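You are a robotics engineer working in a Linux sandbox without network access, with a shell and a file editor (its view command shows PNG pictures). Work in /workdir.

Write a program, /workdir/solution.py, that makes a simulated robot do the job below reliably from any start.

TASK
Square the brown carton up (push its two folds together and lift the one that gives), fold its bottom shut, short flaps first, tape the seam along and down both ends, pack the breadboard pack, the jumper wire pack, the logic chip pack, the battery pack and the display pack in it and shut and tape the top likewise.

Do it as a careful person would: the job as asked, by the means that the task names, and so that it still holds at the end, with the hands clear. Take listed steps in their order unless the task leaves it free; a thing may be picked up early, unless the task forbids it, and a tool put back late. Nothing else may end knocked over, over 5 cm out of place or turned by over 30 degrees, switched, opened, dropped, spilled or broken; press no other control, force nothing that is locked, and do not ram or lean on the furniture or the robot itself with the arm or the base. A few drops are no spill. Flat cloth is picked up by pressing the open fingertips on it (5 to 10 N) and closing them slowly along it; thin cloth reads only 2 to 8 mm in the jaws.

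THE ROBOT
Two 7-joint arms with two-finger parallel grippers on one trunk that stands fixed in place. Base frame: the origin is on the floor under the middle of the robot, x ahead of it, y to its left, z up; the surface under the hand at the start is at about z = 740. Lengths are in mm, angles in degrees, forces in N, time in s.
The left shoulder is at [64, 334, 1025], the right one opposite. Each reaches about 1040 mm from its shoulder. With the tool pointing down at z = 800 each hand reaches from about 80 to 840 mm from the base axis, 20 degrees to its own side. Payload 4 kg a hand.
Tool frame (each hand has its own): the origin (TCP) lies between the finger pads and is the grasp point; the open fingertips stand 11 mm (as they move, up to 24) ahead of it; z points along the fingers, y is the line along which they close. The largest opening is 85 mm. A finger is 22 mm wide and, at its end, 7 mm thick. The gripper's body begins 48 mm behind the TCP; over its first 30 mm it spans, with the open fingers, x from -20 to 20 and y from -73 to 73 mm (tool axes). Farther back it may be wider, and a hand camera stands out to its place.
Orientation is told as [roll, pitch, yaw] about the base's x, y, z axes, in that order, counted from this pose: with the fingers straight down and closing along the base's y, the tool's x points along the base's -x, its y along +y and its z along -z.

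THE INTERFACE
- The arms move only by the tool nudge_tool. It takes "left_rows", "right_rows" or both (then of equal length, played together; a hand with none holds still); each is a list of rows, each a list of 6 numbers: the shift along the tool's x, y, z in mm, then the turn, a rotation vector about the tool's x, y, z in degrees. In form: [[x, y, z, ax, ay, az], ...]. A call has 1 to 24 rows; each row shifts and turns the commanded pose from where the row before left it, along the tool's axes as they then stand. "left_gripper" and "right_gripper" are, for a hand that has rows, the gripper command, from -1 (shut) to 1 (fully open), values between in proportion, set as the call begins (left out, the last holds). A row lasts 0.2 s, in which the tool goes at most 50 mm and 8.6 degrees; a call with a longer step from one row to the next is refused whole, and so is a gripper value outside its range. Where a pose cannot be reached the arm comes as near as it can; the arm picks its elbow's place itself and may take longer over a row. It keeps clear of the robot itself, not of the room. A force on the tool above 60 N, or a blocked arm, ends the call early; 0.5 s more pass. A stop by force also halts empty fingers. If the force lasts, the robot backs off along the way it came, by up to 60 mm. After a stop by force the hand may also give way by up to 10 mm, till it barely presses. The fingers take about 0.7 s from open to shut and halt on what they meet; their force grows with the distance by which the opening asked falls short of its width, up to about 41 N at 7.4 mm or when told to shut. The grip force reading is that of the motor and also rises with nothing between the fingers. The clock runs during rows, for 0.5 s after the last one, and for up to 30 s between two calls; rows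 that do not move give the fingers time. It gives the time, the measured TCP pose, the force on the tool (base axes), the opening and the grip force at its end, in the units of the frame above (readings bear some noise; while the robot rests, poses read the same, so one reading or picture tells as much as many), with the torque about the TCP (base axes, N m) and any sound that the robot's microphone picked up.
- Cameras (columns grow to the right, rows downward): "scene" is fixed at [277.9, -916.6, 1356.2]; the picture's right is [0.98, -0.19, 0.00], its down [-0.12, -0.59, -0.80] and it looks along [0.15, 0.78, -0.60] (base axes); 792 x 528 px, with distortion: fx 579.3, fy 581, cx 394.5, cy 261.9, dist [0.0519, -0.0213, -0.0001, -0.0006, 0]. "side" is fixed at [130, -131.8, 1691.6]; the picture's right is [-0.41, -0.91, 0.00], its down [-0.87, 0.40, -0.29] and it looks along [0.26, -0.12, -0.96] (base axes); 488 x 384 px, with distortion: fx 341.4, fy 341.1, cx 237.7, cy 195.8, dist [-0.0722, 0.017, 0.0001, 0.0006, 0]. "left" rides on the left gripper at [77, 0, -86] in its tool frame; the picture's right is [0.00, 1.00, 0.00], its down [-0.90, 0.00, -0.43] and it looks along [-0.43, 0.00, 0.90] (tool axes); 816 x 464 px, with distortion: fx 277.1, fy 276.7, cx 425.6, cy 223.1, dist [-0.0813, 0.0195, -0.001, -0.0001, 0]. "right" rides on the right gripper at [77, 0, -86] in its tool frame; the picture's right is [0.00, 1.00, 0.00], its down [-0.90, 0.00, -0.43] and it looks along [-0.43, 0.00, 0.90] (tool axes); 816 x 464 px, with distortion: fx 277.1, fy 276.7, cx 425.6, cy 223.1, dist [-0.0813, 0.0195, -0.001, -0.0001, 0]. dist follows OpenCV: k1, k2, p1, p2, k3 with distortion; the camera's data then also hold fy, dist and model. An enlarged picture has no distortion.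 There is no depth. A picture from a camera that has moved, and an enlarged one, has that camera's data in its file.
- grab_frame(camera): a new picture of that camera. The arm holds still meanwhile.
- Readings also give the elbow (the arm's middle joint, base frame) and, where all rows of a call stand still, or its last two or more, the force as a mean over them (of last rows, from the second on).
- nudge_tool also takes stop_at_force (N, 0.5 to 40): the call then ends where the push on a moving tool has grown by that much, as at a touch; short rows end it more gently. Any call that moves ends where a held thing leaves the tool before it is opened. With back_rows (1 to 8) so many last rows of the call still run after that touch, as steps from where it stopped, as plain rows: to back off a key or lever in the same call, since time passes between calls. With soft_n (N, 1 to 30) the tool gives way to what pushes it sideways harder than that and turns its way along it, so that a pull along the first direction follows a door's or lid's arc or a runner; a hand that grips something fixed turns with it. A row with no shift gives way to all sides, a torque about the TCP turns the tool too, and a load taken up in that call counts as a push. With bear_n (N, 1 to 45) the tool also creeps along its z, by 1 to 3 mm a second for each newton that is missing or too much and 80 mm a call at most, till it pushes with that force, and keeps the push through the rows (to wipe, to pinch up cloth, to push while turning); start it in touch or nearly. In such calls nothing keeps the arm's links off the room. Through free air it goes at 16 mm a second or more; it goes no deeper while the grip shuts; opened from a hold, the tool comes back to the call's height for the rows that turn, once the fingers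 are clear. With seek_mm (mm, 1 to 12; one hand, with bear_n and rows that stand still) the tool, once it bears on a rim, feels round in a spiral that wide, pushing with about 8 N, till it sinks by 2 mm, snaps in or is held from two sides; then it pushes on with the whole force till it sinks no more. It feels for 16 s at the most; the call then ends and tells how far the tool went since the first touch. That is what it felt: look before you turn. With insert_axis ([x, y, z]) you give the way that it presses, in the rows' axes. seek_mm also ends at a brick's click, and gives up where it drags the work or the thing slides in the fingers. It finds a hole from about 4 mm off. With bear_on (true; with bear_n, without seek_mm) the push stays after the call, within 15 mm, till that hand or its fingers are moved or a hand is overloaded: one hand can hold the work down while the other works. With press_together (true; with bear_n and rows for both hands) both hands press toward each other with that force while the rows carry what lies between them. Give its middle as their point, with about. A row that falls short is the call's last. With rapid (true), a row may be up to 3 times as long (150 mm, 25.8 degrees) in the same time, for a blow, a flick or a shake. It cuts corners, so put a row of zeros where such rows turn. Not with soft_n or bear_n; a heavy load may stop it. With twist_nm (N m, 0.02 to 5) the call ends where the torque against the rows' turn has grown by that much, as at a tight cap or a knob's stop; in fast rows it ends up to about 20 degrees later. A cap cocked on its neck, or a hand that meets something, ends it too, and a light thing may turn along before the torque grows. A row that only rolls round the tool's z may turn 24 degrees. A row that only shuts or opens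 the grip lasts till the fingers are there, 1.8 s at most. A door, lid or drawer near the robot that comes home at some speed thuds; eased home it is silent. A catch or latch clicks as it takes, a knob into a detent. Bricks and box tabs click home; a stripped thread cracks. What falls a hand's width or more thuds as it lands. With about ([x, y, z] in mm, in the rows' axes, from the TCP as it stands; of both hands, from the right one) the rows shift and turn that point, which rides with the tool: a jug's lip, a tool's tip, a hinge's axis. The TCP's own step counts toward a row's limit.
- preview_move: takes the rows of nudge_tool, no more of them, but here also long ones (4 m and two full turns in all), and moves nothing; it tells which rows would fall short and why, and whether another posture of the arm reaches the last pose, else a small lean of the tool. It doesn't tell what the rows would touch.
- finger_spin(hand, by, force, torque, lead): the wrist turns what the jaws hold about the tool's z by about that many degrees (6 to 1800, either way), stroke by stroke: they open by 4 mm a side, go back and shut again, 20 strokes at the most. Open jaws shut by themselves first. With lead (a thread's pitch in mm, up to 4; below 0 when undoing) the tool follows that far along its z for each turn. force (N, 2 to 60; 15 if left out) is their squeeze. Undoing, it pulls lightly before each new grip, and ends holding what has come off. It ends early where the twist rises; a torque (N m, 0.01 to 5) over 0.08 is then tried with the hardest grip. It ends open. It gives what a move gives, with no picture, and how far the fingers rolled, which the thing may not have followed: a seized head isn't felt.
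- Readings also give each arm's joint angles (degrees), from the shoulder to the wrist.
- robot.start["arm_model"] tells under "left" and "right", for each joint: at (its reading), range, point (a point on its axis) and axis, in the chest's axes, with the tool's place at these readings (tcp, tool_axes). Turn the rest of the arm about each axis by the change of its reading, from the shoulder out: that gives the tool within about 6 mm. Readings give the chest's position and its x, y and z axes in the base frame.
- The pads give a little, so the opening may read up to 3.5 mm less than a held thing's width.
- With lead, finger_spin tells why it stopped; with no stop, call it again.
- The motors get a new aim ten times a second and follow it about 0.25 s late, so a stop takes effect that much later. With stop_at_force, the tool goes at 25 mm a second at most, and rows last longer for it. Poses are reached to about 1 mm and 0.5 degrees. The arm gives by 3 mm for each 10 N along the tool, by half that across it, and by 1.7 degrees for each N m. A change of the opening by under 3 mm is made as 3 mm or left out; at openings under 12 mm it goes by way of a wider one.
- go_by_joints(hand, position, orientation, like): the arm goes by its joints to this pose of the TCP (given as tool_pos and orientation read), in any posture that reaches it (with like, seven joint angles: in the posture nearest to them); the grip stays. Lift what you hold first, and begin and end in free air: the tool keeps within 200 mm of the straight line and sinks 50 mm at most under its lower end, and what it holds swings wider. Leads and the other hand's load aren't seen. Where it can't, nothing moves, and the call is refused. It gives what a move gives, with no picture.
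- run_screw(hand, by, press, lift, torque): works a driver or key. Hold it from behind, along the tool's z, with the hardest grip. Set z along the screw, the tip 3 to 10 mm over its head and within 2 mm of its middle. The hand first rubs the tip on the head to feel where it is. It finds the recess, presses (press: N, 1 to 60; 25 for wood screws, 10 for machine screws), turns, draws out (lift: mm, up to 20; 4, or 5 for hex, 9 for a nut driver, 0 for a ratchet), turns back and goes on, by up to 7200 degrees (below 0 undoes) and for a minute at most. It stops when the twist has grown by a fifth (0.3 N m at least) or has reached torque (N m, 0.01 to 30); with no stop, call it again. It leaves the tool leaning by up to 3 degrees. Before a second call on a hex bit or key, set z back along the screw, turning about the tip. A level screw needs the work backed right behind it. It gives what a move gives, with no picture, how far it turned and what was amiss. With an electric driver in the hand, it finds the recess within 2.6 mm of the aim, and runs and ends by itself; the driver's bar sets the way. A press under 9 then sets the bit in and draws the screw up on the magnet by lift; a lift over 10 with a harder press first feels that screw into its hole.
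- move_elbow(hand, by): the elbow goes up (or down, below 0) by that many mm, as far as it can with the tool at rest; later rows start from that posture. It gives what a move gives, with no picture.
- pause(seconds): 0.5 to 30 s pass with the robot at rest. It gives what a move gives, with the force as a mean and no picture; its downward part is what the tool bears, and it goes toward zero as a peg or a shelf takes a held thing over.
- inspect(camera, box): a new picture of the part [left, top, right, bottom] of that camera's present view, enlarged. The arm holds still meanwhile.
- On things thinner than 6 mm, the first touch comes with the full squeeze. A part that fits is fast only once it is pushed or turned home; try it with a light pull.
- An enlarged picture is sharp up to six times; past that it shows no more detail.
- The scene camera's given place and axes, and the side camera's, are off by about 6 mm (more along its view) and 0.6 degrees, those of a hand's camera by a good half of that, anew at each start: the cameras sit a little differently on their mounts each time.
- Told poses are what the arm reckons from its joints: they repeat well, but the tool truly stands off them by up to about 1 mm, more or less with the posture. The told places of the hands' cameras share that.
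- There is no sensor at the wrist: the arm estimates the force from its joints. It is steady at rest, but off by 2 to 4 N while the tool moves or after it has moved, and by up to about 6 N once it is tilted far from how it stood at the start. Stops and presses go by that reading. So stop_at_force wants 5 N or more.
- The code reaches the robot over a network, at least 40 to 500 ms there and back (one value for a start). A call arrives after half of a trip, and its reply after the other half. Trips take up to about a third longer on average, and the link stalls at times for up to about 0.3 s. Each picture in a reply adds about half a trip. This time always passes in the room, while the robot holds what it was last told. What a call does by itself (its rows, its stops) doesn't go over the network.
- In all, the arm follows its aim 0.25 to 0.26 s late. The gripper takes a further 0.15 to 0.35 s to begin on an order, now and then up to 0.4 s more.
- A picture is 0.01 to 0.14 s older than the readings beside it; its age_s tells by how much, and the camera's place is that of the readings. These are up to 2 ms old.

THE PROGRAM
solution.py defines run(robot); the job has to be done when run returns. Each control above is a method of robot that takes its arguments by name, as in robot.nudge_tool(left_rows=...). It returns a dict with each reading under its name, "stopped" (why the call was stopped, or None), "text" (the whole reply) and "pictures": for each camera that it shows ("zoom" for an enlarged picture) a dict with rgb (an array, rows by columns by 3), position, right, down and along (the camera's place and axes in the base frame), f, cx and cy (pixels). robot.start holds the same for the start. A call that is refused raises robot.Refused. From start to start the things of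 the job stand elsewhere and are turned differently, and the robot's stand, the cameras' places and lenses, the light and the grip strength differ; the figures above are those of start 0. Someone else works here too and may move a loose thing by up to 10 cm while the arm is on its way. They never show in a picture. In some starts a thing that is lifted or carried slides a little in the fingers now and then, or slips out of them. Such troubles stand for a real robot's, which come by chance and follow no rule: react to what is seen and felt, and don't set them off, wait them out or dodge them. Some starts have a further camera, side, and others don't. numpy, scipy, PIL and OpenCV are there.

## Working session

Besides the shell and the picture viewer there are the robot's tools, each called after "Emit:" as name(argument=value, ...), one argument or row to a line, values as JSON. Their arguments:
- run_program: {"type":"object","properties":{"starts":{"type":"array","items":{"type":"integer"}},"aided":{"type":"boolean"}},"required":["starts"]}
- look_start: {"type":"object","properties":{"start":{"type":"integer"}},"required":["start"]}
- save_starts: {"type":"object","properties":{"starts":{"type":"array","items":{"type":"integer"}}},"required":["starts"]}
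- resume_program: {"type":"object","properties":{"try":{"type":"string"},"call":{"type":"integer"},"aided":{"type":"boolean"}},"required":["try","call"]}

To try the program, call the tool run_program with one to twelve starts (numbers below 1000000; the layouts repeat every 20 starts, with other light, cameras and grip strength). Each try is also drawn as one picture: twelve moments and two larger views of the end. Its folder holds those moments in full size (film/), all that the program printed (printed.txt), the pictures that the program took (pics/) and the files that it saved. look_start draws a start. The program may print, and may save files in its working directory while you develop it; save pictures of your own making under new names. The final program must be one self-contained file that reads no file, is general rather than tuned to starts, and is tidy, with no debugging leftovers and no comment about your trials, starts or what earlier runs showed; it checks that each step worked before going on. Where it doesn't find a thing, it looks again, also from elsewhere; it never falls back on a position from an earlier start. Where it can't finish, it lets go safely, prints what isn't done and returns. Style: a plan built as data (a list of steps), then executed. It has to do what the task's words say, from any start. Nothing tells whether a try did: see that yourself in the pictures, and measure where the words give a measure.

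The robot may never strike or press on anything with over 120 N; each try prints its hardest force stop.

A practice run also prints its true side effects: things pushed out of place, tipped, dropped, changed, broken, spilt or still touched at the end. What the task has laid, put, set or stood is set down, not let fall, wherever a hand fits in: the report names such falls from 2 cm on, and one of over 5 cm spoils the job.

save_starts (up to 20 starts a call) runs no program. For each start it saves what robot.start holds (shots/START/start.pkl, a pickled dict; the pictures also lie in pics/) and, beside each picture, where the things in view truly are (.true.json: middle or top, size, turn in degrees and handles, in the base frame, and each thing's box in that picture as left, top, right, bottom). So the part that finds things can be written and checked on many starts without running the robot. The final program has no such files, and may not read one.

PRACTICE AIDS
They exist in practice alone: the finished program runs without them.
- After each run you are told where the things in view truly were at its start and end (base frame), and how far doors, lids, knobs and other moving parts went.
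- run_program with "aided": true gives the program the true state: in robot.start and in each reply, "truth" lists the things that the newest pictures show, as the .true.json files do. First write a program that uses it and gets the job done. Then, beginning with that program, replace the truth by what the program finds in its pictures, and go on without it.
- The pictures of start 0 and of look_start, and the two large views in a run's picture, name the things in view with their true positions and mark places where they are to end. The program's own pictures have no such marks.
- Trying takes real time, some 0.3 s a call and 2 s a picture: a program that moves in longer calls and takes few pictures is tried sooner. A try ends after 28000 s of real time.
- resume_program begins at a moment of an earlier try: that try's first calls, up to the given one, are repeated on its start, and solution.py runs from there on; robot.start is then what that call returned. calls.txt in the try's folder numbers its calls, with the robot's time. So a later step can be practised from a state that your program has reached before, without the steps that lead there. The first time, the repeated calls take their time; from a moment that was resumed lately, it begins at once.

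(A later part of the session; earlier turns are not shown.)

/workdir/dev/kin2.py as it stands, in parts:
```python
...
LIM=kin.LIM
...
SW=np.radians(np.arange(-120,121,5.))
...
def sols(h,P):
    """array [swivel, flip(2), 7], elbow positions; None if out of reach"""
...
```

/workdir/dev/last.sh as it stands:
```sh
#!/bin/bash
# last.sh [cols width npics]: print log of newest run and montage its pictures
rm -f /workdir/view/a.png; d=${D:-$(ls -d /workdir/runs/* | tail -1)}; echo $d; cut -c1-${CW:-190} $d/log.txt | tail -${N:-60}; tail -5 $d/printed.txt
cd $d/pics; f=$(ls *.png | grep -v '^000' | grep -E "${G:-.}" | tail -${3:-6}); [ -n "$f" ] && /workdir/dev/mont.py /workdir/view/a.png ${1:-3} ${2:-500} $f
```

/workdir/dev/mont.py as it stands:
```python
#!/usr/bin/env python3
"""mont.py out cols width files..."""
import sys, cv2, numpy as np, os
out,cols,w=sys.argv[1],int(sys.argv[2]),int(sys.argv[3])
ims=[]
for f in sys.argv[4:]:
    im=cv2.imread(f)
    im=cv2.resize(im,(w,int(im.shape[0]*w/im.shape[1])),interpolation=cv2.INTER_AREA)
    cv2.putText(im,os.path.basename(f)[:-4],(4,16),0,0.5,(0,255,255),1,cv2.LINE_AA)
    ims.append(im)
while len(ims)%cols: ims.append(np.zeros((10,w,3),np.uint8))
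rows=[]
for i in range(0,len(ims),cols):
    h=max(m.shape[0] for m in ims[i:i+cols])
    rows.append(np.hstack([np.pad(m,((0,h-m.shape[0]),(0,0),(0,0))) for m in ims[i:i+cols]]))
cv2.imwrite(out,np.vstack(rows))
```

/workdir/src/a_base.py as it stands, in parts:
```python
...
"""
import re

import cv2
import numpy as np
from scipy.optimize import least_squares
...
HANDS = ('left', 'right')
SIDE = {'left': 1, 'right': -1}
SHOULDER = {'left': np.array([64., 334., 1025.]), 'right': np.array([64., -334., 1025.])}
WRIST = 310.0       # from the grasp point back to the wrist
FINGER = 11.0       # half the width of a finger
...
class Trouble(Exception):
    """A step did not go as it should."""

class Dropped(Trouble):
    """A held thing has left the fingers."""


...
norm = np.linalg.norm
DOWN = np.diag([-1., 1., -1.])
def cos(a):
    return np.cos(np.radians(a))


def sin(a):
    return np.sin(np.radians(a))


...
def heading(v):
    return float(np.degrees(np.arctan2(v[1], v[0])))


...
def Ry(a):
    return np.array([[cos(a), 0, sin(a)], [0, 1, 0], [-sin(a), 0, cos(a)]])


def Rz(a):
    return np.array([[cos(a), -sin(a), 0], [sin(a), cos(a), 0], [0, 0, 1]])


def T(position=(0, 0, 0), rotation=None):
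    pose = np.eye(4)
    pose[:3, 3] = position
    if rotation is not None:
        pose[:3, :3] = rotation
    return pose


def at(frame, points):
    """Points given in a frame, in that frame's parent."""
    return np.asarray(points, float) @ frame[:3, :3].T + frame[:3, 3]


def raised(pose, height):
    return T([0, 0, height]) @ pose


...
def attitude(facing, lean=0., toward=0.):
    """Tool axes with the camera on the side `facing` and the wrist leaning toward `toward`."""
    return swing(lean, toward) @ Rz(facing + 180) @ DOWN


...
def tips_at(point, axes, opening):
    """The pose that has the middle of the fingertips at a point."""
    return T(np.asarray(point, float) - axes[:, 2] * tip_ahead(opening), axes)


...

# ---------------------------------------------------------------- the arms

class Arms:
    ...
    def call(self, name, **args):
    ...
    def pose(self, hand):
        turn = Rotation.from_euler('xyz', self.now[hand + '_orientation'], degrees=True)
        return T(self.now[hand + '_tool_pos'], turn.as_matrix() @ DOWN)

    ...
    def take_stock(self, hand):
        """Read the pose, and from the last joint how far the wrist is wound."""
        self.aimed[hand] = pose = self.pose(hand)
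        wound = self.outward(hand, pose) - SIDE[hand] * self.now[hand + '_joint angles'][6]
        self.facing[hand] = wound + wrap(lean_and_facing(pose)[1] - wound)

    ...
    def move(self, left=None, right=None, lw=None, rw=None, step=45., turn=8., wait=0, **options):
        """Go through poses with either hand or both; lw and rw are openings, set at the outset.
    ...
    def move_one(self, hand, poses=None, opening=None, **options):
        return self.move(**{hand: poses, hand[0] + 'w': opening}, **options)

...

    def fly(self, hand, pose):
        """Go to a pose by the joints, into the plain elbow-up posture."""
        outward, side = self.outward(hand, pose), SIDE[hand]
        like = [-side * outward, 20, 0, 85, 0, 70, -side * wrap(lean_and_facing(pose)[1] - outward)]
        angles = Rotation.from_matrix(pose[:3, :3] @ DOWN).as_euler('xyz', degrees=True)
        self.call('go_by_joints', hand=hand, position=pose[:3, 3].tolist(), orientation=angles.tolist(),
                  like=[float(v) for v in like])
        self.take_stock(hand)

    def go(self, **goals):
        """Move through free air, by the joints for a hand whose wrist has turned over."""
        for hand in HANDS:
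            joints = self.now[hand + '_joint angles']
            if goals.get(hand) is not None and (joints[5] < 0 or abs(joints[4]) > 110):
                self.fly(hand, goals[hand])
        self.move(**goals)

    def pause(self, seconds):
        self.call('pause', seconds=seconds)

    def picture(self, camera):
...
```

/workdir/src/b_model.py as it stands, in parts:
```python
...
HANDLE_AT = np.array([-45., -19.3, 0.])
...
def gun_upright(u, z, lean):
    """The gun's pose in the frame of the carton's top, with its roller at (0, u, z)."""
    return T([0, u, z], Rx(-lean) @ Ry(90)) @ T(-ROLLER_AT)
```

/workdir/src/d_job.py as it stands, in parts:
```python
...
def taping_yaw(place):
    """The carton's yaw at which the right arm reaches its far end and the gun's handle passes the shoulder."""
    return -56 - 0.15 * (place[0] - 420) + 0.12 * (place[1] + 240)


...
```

Emit:
run_program(
  starts=[17],
  aided=true,
)

```text
start 17: the program ran to its end; ended at 278 s after 110 calls; force stops 0; side effects: parcel front bottom is still touched; tape gun is still touched; picture: runs/042_start17/film.png
truly, at the start (base frame, mm): brown carton middle [382.0, -163.0, 742.0], turned -77.0 degrees; breadboard pack middle [479.0, 35.0, 753.0], turned 83.0 degrees; brown carton inside top [344.0, -172.0, 818.0], turned -77.0 degrees; jumper wire pack middle [499.0, 118.0, 758.0], turned 83.0 degrees; logic chip pack middle [365.0, 47.0, 756.0], turned 83.0 degrees; battery pack middle [397.0, 128.0, 757.0], turned 83.0 degrees; display pack middle [306.0, 138.0, 755.0], turned 83.0 degrees; brown carton back wall middle [417.0, -309.0, 751.0], turned to 178.0 degrees (shut 90.0, open 0.0); brown carton back top flap middle [498.0, -289.0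, 751.0], turned to 0.0 degrees (shut 90.0, open 0.0); brown carton back bottom flap middle [335.0, -328.0, 751.0], turned to 0.0 degrees (shut 90.0, open 0.0); red tape gun middle [405.0, -512.0, 769.0], turned 7.0 degrees; brown carton front top flap middle [464.0, -144.0, 742.0], turned to 0.0 degrees (shut 90.0, open 0.0); black goods tray middle [405.0, 84.0, 746.0], turned 83.0 degrees; brown carton left wall middle [375.0, -134.0, 748.0], turned to 2.0 degrees (shut 90.0, open 0.0); brown carton left top flap middle [453.0, -115.0, 748.0], turned to 0.0 degrees (shut 90.0, open 0.0); brown carton front bottom flap middle [301.0, -182.0, 742.0], turned to 0.0 degrees (shut 90.0, open 0.0)
truly, at the end (base frame, mm): brown carton middle [344.0, -174.0, 861.0], turned -140.0 degrees; breadboard pack middle [479.0, 35.0, 753.0], turned 83.0 degrees; brown carton inside top [393.0, -233.0, 901.0], turned -140.0 degrees; jumper wire pack middle [499.0, 118.0, 758.0], turned 83.0 degrees; logic chip pack middle [365.0, 47.0, 756.0], turned 83.0 degrees; battery pack middle [397.0, 128.0, 757.0], turned 83.0 degrees; display pack middle [306.0, 138.0, 755.0], turned 83.0 degrees; brown carton front bottom flap middle [368.0, -204.0, 907.0], turned to 90.3 degrees (shut 90.0, open 0.0); red tape gun middle [347.0, -406.0, 1114.0], turned 34.0 degrees; brown carton left bottom flap middle [443.0, -190.0, 903.0], turned to 90.0 degrees (shut 90.0, open 0.0); brown carton right bottom flap middle [339.0, -280.0, 903.0], turned to 90.0 degrees (shut 90.0, open 0.0); brown carton back bottom flap middle [414.0, -266.0, 907.0], turned to 90.2 degrees (shut 90.0, open 0.0); brown carton left wall middle [474.0, -167.0, 861.0], turned to 88.0 degrees (shut 90.0, open 0.0);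 brown carton right wall middle [309.0, -303.0, 861.0], turned to 88.0 degrees (shut 90.0, open 0.0); brown carton front top flap middle [344.0, -174.0, 778.0], turned to -1.0 degrees (shut 90.0, open 0.0); brown carton back wall middle [438.0, -296.0, 861.0], turned to 92.0 degrees (shut 90.0, open 0.0)
truly, parts that move: brown carton back wall turns from 90 (shut) to 0 (open) degrees: 178 at the start, 49.7 to 178 on the way, 92 at the end; brown carton back top flap turns from 90 (shut) to 0 (open) degrees: 0 at the start, -1.7 to 1.9 on the way, 0.9 at the end; brown carton back bottom flap turns from 90 (shut) to 0 (open) degrees: 0 at the start, -1.1 to 90.3 on the way, 90.2 at the end; brown carton front top flap turns from 90 (shut) to 0 (open) degrees: 0 at the start, -1.2 to 2.6 on the way, -1 at the end; brown carton left wall turns from 90 (shut) to 0 (open) degrees: 2 at the start, 2 to 90.4 on the way, 88 at the end; brown carton left top flap turns from 90 (shut) to 0 (open) degrees: 0 at the start, 0 to 0 on the way, -0 at the end; brown carton front bottom flap turns from 90 (shut) to 0 (open) degrees: 0 at the start, -0.8 to 90.3 on the way, 90.3 at the end; brown carton left bottom flap turns from 90 (shut) to 0 (open) degrees: 0 at the start, 0 to 122.9 on the way, 90 at the end
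```

```bash
cd /workdir; N=90 G=zoom dev/last.sh 3 500 9
```

```text
/workdir/runs/042_start17
down #5 t26 |l d(0.7,-0.2,0.0) F(-1,1,1) w44 |r d(-0.4,-0.0,-1.1) F(2,0,1) w44 | C(382,-163,742)y-77 t0 lw=2
squeezed #6 t28 |l d(-2.4,15.7,-0.2) F(-6,27,11) w45 |r d(5.0,-15.8,1.9) F(7,-27,1) w44 | C(383,-163,742)y-77 t0 lw=3
a30 #7 t33 |l d(0.2,3.3,-0.7) F(-0,8,2) w45 |r d(0.8,-3.0,0.7) F(3,-6,-0) w44 | C(385,-174,744)y-77 t1 lw=27
a60 #8 t35 |l d(-0.4,2.5,-1.6) F(0,6,-2) w44 |r d(0.5,-2.2,2.1) F(3,-4,4) w44 | C(392,-207,744)y-77 t1 lw=59
  J#9 left [  36   46  -18  110  -38    1 -111]
a90 #9 t37 |l d(0.3,3.1,-1.2) F(-1,8,-2) w45 |r d(0.2,-1.7,5.6) F(3,-2,12) w45 | C(402,-252,747)y-77 t3
out #12 t41 |l d(-0.6,-0.7,-0.4) F(1,-2,-2) w44 |r d(0.0,0.0,1.5) F(3,-1,4) w44 | C(401,-247,742)y-77 t0
a120 #13 t44 |l d(-0.6,-0.8,-0.5) F(1,-2,-2) w44 |r d(0.2,-0.5,0.9) F(3,-0,2) w44 | C(398,-231,742)y-77 t0
a135 #14 t46 |l d(-0.6,-0.8,-0.5) F(1,-2,-2) w44 |r d(1.0,-0.6,-0.2) F(2,-1,0) w44 | C(398,-230,742)y-77 t0
held #16 t55 |l d(-0.6,-0.8,-0.5) F(1,-2,-2) w44 |r d(1.1,-0.7,-0.1) F(2,-1,-0) w44 | C(398,-230,742)y-77 t0
released #17 t59 |l d(-0.7,-0.8,-0.6) F(1,-2,-1) w44 |r d(0.2,-0.5,0.6) F(2,-1,-0) w44 | C(398,-230,742)y-77 t0 lw=84
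  carton #19 (399.5,-237.0,818.5) yaw -89.8 moved (-4.3,20.5,0.2) -0.3 skew -5.1 flaps (0.0,0.0,0.0,-0.0)
  J#20 left [  5  35 -36 134  40 -32   4]
  J#21 left [ 14  54 -24 134  34 -49  22]
beside #21 t72 |l d(0.2,-0.5,-0.2) F(2,-0,-0) w56 |r d(0.7,-0.6,0.5) F(0,2,-0) w56 | C(398,-230,742)y-77 t0 lw=84
clamped #22 t74 |l d(-1.0,5.8,-0.1) F(-2,13,0) w58 |r d(3.7,-9.1,0.2) F(4,-11,-2) w57 | C(399,-230,742)y-77 t0 lw=83
lifted #23 t76 |l d(-1.3,6.6,-2.9) F(-2,11,-4) w57 |r d(3.6,-8.6,-0.0) F(2,-10,-1) w57 | C(399,-233,765)y-77 t1 lw=85
turned #24 t80 |l d(4.1,6.5,0.6) F(6,14,-1) w58 |r d(-0.2,-7.4,-1.2) F(-3,-14,-3) w58 | C(318,-216,887)y-100 t91 lw=86
set #26 t83 |l d(5.3,6.4,1.2) F(5,14,-0) w58 |r d(0.0,-7.3,0.0) F(-2,-15,-1) w58 | C(319,-217,863)y-100 t90 lw=87
  TXT#27 stopped in row 3 (right hand): the held thing left the tool; the commanded pose is now the measured one
  J#29 right [-54  54 -22  86 -26 110  73]
  carton #31 (390.2,-234.8,861.0) yaw -9.4 moved (0.2,0.2,0.0) 0.6 skew -3.4 flaps (0.1,0.0,-0.0,-0.0)
pinched #34 t101 |l d(0.0,0.4,0.5) F(1,-2,-0) w85 |r d(0.3,0.2,-0.2) F(0,1,0) w4 | C(316,-218,861)y-99 t90 lw=87
  carton #39 (390.5,-234.8,861.0) yaw -20.0 moved (0.5,0.2,0.0) 0.0 skew -3.8 flaps (0.0,-0.3,-0.0,-0.0)
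beside #41 t118 |l d(-0.2,1.6,0.6) F(1,0,-0) w0 |r d(-0.3,0.1,0.6) F(1,0,0) w0 | C(320,-204,861)y-110 t90 lw=86
bent #42 t123 |l d(-0.2,-0.1,2.9) F(0,-3,3) w0 |r d(-0.2,1.0,0.9) F(2,4,1) w0 | C(321,-203,861)y-111 t90 lbf=121 lw=87 rbf=124
  carton #48 (391.8,-233.5,861.0) yaw -20.9 moved (1.2,1.2,0.0) -0.9 skew -2.5 flaps (-0.8,-1.0,74.6,73.9)
pinched #51 t154 |l d(0.3,0.1,0.7) F(2,-2,-1) w85 |r d(0.1,-0.1,0.2) F(-0,1,2) w4 | C(322,-203,861)y-111 t90 lbf=74 lw=87 rbf=75
  carton #56 (391.0,-235.5,861.0) yaw -50.9 moved (1.0,-0.5,0.0) 0.0 skew -2.3 flaps (-0.8,-0.2,74.6,73.8)
bridge #59 t171 |l d(0.3,0.2,0.9) F(-0,-0,0) w60 |r d(0.1,0.5,0.7) F(1,3,1) w85 | C(345,-174,861)y-141 t90 lbf=91 lw=87 rbf=91
n20 #60 t173 |l d(-0.5,-0.1,6.1) F(-5,1,8) w61 |r d(0.2,0.3,0.4) F(2,2,2) w85 | C(346,-175,861)y-141 t90 fbf=18 lbf=91 lw=87 rbf=91
n50 #61 t175 |l d(0.1,0.0,4.1) F(-2,0,4) w60 |r d(0.1,0.3,0.3) F(1,2,2) w85 | C(346,-176,861)y-141 t90 btf=2 fbf=48 lbf=92 lw=87 rbf=91
n90 #64 t181 |l d(0.6,-0.1,9.0) F(-2,1,12) w61 |r d(-0.1,0.1,0.4) F(0,1,0) w60 | C(346,-176,861)y-141 t90 lw=87
f35 #66 t185 |l d(-1.4,-0.6,9.0) F(-5,2,12) w62 |r d(2.9,0.3,2.2) F(6,1,2) w60 | C(345,-174,861)y-141 t90 bbf=31 lw=87
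f68 #67 t187 |l d(-1.4,-0.7,9.0) F(-6,2,12) w62 |r d(3.1,0.2,2.0) F(7,1,4) w61 | C(345,-174,861)y-141 t90 bbf=67 lw=87
  TXT#69 stopped in row 4 (left hand): the held thing left the tool; the commanded pose is now the measured one
f90 #71 t194 |l d(0.2,-0.2,-0.6) F(1,1,-2) w60 |r d(-0.2,0.5,4.4) F(2,-1,15) w62 | C(340,-169,861)y-141 t90 btf=-2 fbf=52 lw=87
  TXT#73 stopped in row 6 (right hand): the held thing left the tool; the commanded pose is now the measured one
  gun ('(-0.7,2.8,0.0)', -0.4)
  J#77 right [-109   45  -62  142  -81   -9  148]
  gun ('(-0.4,1.9,0.0)', -0.5)
  J#79 right [-101   67  -66  140  -58  -32  129]
  J#81 right [-115   56 -109  127 -121  -53  168]
  grip ('(-0.7,-0.6,-3.0)', 'lean 32.9')
gun #82 t218 |l d(0.1,-0.1,-0.1) F(-1,0,-0) w60 |r d(-0.1,-0.0,-0.2) F(1,2,-5) w22 M-0.80 | C(342,-171,861)y-141 t90 bbf=52 fbf=52 ftf=2 lbf=89 lw=87 rbf=89
  carton #84 (388.0,-232.5,861.0) yaw -50.9 moved (-3.0,3.0,0.0) -0.0 skew -2.3 flaps (52.2,52.1,88.8,88.8)
straddle #86 t226 |l d(1.5,-0.4,10.4) F(-1,0,14) w87 |r d(-0.1,-0.2,0.3) F(1,2,-5) w22 M-0.63 | C(342,-172,861)y-141 t90 bbf=88
  J#87 right [ -46   62  -83   52 -175 -118  106]
  J#88 right [ -25   70  -96   55 -162 -102   82]
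  grip ('(1.8,-2.0,-10.2)', 'lean 35.4')
wall #91 t236 |l d(1.2,0.2,9.9) F(-2,1,14) w87 |r d(1.7,-0.2,-0.3) F(2,4,-5) w22 M0.51 | C(342,-172,861)y-141 t90 lw=88
up #92 t239 |l d(1.1,0.1,9.8) F(-2,1,14) w87 |r d(1.4,-0.5,-0.6) F(-0,4,-4) w22 M0.60 | C(342,-172,861)y-141 t90 lw=88
  TXT#93 heard: rip
corner #93 t241 |l d(1.0,0.2,9.7) F(-2,1,14) w87 |r d(1.8,1.2,2.6) F(0,8,1) w22 M0.78 | C(342,-173,861)y-141 t90 lw=88
  J#94 right [ -42   67 -102   75 -165  -96   81]
  TXT#94 heard: rip
half #94 t244 |l d(0.9,0.3,9.2) F(-2,1,13) w87 |r d(0.6,-1.3,5.1) F(1,3,10) w22 M-0.19 | C(342,-173,861)y-141 t90 lw=88
  TXT#95 stopped in row 3 (left hand): the held thing left the tool; the commanded pose is now the measured one
hop #97 t250 |l d(-0.5,0.0,-1.1) F(0,0,-1) w85 |r d(0.6,1.0,4.7) F(1,1,6) w22 M-0.45 | C(342,-173,861)y-141 t90 lw=88
  grip ('(1.0,-1.4,-7.7)', 'lean 34.6')
anchor #99 t252 |l d(2.2,-0.4,11.3) F(-2,2,18) w86 |r d(1.0,0.8,4.6) F(1,1,6) w22 M-0.44 | C(343,-175,861)y-141 t90 lw=88
  J#100 right [ -83   91 -125  110 -164  -90  103]
  TXT#100 heard: rip, rip, rip, rip
  TXT#101 heard: rip
end #101 t261 |l d(2.5,-0.5,11.3) F(-1,1,18) w86 |r d(0.3,-0.4,-0.3) F(-0,0,3) w22 M0.49 | C(343,-175,861)y-141 t90 lw=88
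  TXT#102 heard: rip
over #102 t264 |l d(2.5,-0.5,11.3) F(-1,2,18) w86 |r d(-0.3,-2.2,-1.6) F(-1,-5,-5) w22 M-1.15 | C(343,-175,861)y-141 t90 lw=88
  TXT#103 heard: rip
down #103 t267 |l d(2.6,-0.4,11.3) F(-1,2,18) w86 |r d(0.5,-2.1,-1.3) F(-0,-4,-4) w22 M-1.04 | C(343,-175,861)y-141 t90 lw=88
  TXT#105 heard: snap
cut #105 t271 |l d(2.9,0.9,11.2) F(-0,2,18) w86 |r d(0.4,-3.9,2.5) F(-1,-12,7) w23 M-1.10 | C(344,-174,861)y-140 t90 lw=88
off #107 t273 |l d(2.8,0.8,11.2) F(-1,2,18) w86 |r d(0.8,-0.1,-1.0) F(-0,1,-5) w22 M-0.32 | C(344,-174,861)y-140 t90 lw=88
  J#108 right [ -77   72 -121   97 -173 -102   85]
  J#109 right [ -73   63 -102   74 -175 -117  104]
  TXT#109 right hand out of reach, approached as far as the arm can: row 3 (row 3: joint 5, 6 at its end (1 is at the shoulder); short by 13.0 mm and 0.0 degrees)
TROUBLE a pose was out of reach , line 946, in tape_seam
    roll((-end - 30, 60, -15), aside=120)
    ~~~~^^^^^^^^^^^^^^^^^^^^^^^^^^^^^^^^^
  File "solution.py", line 906, in roll
    arms.move(right=[top @ T([aside, 0, 0]) @ gun_upright(*stage) @ self.grip for stage in stages], **options)
    ~~~~~~~~~^^^^^^^^^^^^^^^^^^^^^^^^^^^^^^^^^^^^^^^^^^^^^^^^^^^^^^^^^^^^^^^^^^^^^^^^^^^^^^^^^^^^^^^^^^^^^^^^^
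  File "solution.py", line 233, in move
    raise Trouble('a pose was out of reach')
<run_path>.Trouble: a pose was out of reach

trouble #109 t277 |l d(0.0,0.0,0.0) F(-1,2,18) w86 |r d(0.0,0.0,0.0) F(0,-0,-5) w22 M-0.33 | C(344,-174,861)y-140 t90 lw=88 [29.3, 41.9, -55.7, 115.4, 112.0, 44.7, -109.1] [-73.3, 62.7, -102
```

View /workdir/view/a.png

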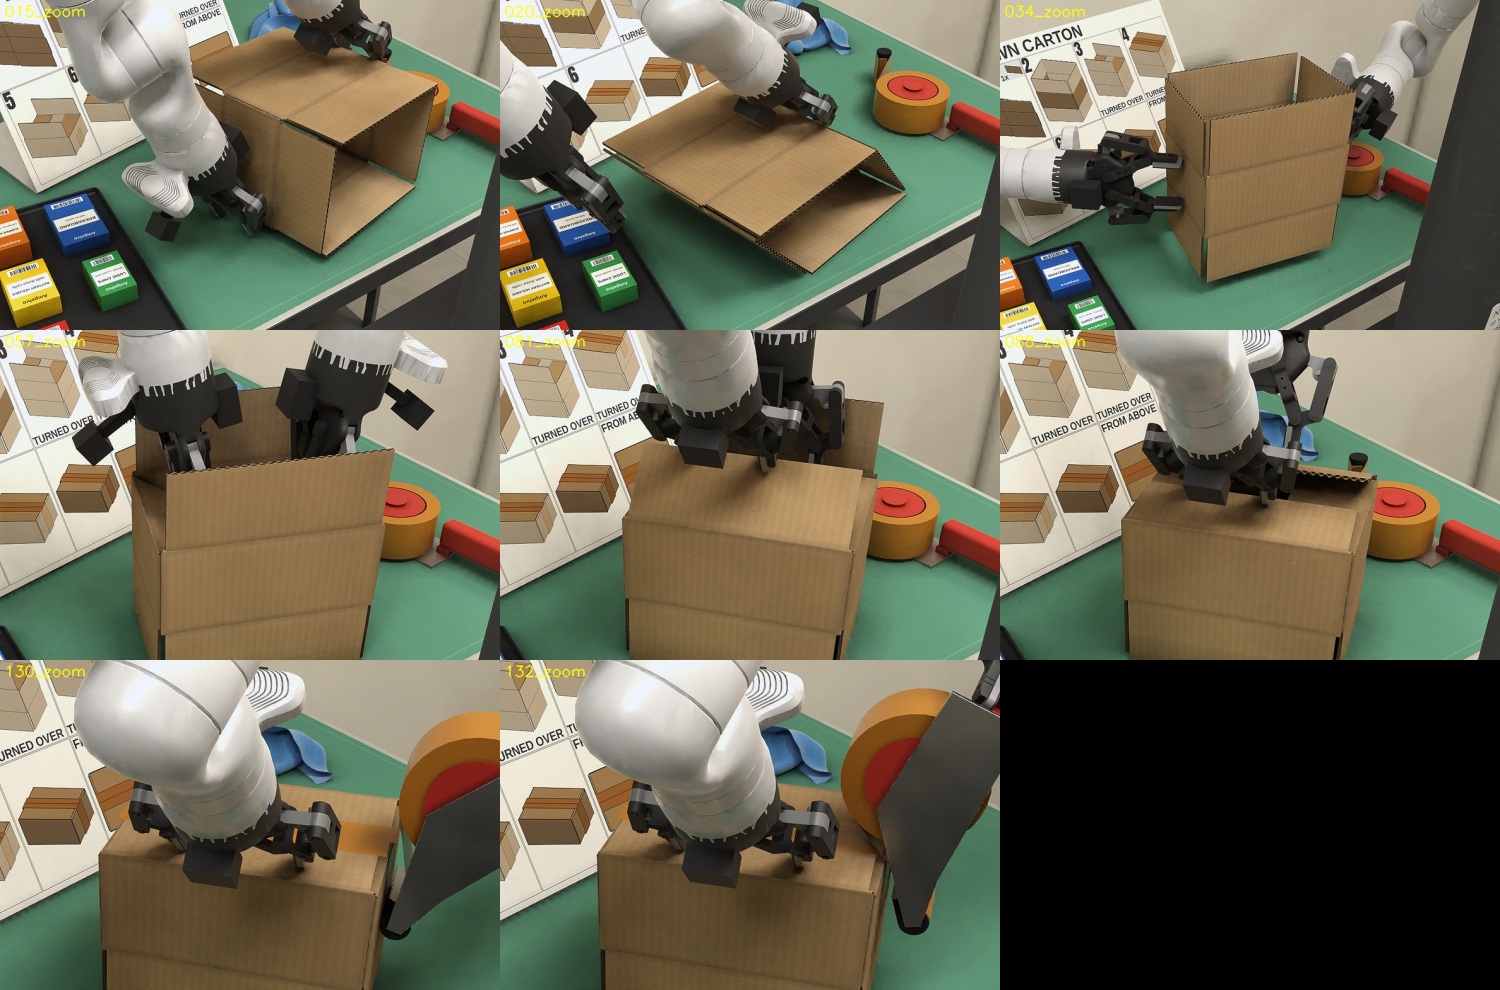

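```bash
cd /workdir
cat > dev/mg.py <<'E'
import sys,numpy as np,builtins
from kin2 import sols,LIM,SW
print=builtins.print
G={}; exec(open('/workdir/src/a_base.py').read()+open('/workdir/src/b_model.py').read()+open('/workdir/src/d_job.py').read(),G); globals().update({k:v for k,v in G.items() if not k.startswith('__')})
def mg(h,P,full=False,sw=60):
    s=sols(h,P)
    if s is None: return (-99,None) if full else -99
    Q,E,W=s; Q=Q[:,0]; m=np.minimum(Q-LIM[:,0],LIM[:,1]-Q).min(1); m=np.minimum(m,(E[:,2]-900)/5); m[np.abs(np.degrees(SW))>sw]=-99
    return (round(m.max()),Q[m.argmax()].round()) if full else round(m.max())
PL=((385,-235),(385,-285),(430,-235),(430,-285),(480,-235),(480,-285))
E
cat > /tmp/t.py <<'E'
from mg import *
end=120.8
for lean in (33,38):
  grip=T(HANDLE_AT,attitude(0,lean,180)); print('lean',lean)
  for st,aside,ry in (((0,30,-10),140,0),((60,40,-20),140,0),((60,60,-20),140,-30),((100,60,-20),100,-30),((end,30,-5),0,0),((end+12,5,-3),0,0),((end+8,-55,1),0,0),((35,6,-5),0,0),((-60,5,-38),0,0),((-end,-55,-52),0,0),((-end,-55,-25),0,0),((-end-30,-55,-20),0,0),((-end-40,40,-15),0,0),((-end-30,40,-30),0,0),((-end-30,60,-30),100,-30),((-end-30,60,-30),150,-45)):
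    print(st,aside,ry,[mg('right',T([*p,909],Rz(taping_yaw(p)))@T([aside,0,0])@T([0,0,st[1]],Ry(ry))@gun_upright(st[0],0,st[2])@grip,sw=80) for p in PL])
E
./py /tmp/t.py
```

```text
lean 33
(0, 30, -10) 140 0 [-2, -3, 0, -1, 2, 2]
(60, 40, -20) 140 0 [4, 2, 5, 4, 7, 7]
(60, 60, -20) 140 -30 [26, 25, 27, 26, 28, 28]
(100, 60, -20) 100 -30 [29, 29, 30, 30, 30, 30]
(120.8, 30, -5) 0 0 [16, 15, 13, 14, 11, 12]
(132.8, 5, -3) 0 0 [16, 15, 13, 13, 8, 10]
(128.8, -55, 1) 0 0 [18, 18, 15, 15, 10, 11]
(35, 6, -5) 0 0 [21, 20, 22, 21, 23, 23]
(-60, 5, -38) 0 0 [29, 26, 36, 34, 36, 36]
(-120.8, -55, -52) 0 0 [26, 23, 27, 28, 22, 23]
(-120.8, -55, -25) 0 0 [27, 24, 34, 32, 35, 35]
(-150.8, -55, -20) 0 0 [24, 21, 30, 29, 36, 35]
(-160.8, 40, -15) 0 0 [14, 11, 20, 18, 27, 27]
(-150.8, 40, -30) 0 0 [15, 12, 23, 21, 32, 31]
(-150.8, 60, -30) 100 -30 [19, 17, 25, 23, 32, 31]
(-150.8, 60, -30) 150 -45 [29, 27, 33, 32, 34, 34]
lean 38
(0, 30, -10) 140 0 [1, -1, 2, 1, 4, 4]
(60, 40, -20) 140 0 [6, 5, 8, 7, 10, 10]
(60, 60, -20) 140 -30 [29, 28, 30, 30, 31, 31]
(100, 60, -20) 100 -30 [32, 32, 33, 33, 33, 33]
(120.8, 30, -5) 0 0 [16, 15, 14, 14, 11, 12]
(132.8, 5, -3) 0 0 [16, 16, 13, 14, 9, 10]
(128.8, -55, 1) 0 0 [19, 19, 16, 16, 11, 12]
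(35, 6, -5) 0 0 [22, 21, 22, 22, 23, 24]
(-60, 5, -38) 0 0 [31, 29, 35, 36, 34, 34]
(-120.8, -55, -52) 0 0 [28, 25, 25, 26, 20, 20]
(-120.8, -55, -25) 0 0 [29, 27, 34, 34, 33, 33]
(-150.8, -55, -20) 0 0 [26, 23, 32, 31, 34, 34]
(-160.8, 40, -15) 0 0 [14, 12, 20, 19, 28, 27]
(-150.8, 40, -30) 0 0 [16, 14, 24, 22, 34, 32]
(-150.8, 60, -30) 100 -30 [21, 19, 27, 26, 34, 33]
(-150.8, 60, -30) 150 -45 [32, 30, 32, 32, 32, 31]
```

```bash
cd /workdir && ./py -c "
import kin2; print(kin2.RT)" && python3 - <<'E'
p='/workdir/src/a_base.py'; s=open(p).read()
a=s.index("    def fly(self, hand, pose):"); b=s.index("    def pause(self, seconds):")
s=s[:a]+'''    def fly(self, hand, pose):
        """Go to a pose by the joints, into the plain posture."""
        angles = Rotation.from_matrix(pose[:3, :3] @ DOWN).as_euler('xyz', degrees=True)
        self.call('go_by_joints', hand=hand, position=pose[:3, 3].tolist(), orientation=angles.tolist(),
                  like=plain_posture(hand, pose).tolist())
        self.take_stock(hand)

    def go(self, **goals):
        """Move through free air; a hand whose wrist has turned over rises first and then goes by the joints."""
        for hand in HANDS:
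            joints, goal = self.now[hand + '_joint angles'], goals.get(hand)
            if goal is not None and (joints[5] < 0 or abs(joints[4]) > 120):
                rise = goal[2, 3] - self.aimed[hand][2, 3]
                if rise > 20:
                    with suppress(OutOfReach):
                        self.move_one(hand, raised(self.aimed[hand], rise))
                self.fly(hand, goal)
        self.move(**goals)

'''+s[b:]
s=s.replace("import re\n\n","import re\nfrom contextlib import suppress\n\n")
s=s.replace('''class Dropped(Trouble):''','''class OutOfReach(Trouble):
    """An arm fell short of a pose."""


class Dropped(Trouble):''').replace("raise Trouble('a pose was out of reach')","raise OutOfReach('a pose was out of reach')")
s=s.replace('''# ---------------------------------------------------------------- the arms
''','''def plain_posture(hand, pose):
    """The joint angles that reach a pose with the elbow up and the wrist bent forward."""
    reach = at(pose, [0, 0, -WRIST]) - SHOULDER[hand]
    bend = np.degrees(np.arccos(np.clip((reach @ reach - UPPER_ARM ** 2 - FOREARM ** 2) / (2 * UPPER_ARM * FOREARM), -1, 1)))
    pitch = heading([reach[2], norm(reach[:2])]) - heading([UPPER_ARM + FOREARM * cos(bend), FOREARM * sin(bend)])
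    wrist = (Rz(heading(reach)) @ Ry(pitch + bend)).T @ pose[:3, :3] @ Rz(180)
    swivel, tilt, roll = Rotation.from_matrix(wrist).as_euler('ZYZ', degrees=True)
    side = SIDE[hand]
    return np.array([-side * heading(reach), pitch, 0, bend, side * swivel, tilt, side * roll])


# ---------------------------------------------------------------- the arms
''')
s=s.replace("WRIST = 310.0  ","UPPER_ARM, FOREARM = 421.0, 314.5\nWRIST = 310.0  ")
open(p,'w').write(s)
E
cat > /tmp/t.py <<'E'
from mg import *
for h in HANDS:
  for P in (tips_at([400,-300,800],attitude(20,30,170),50),tips_at([400,-100,900],attitude(-70,30,60),50)):
    print(plain_posture(h,P).round(), sols(h,P)[0][24,0].round())
E
./py /tmp/t.py
```

```text
{'left': array([[-1., -0.,  0.],
       [ 0., -1.,  0.],
       [ 0.,  0.,  1.]]), 'right': array([[-1.,  0., -0.],
       [-0., -1., -0.],
       [-0., -0.,  1.]])}
[  74.   58.    0.   62.   35.   51. -115.] [  74.   58.    0.   63.   35.   51. -115.]
[ 35.  36.   0.  88. -36.  59.  55.] [ 34.  37.   0.  88. -36.  59.  56.]
[  20.   27.    0.  154.  151.   31. -151.] [  18.   27.    0.  154.  152.   30. -150.]
[  42.   43.    0.   75.    9.   91. -114.] [  41.   43.    0.   75.    9.   91. -114.]
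```

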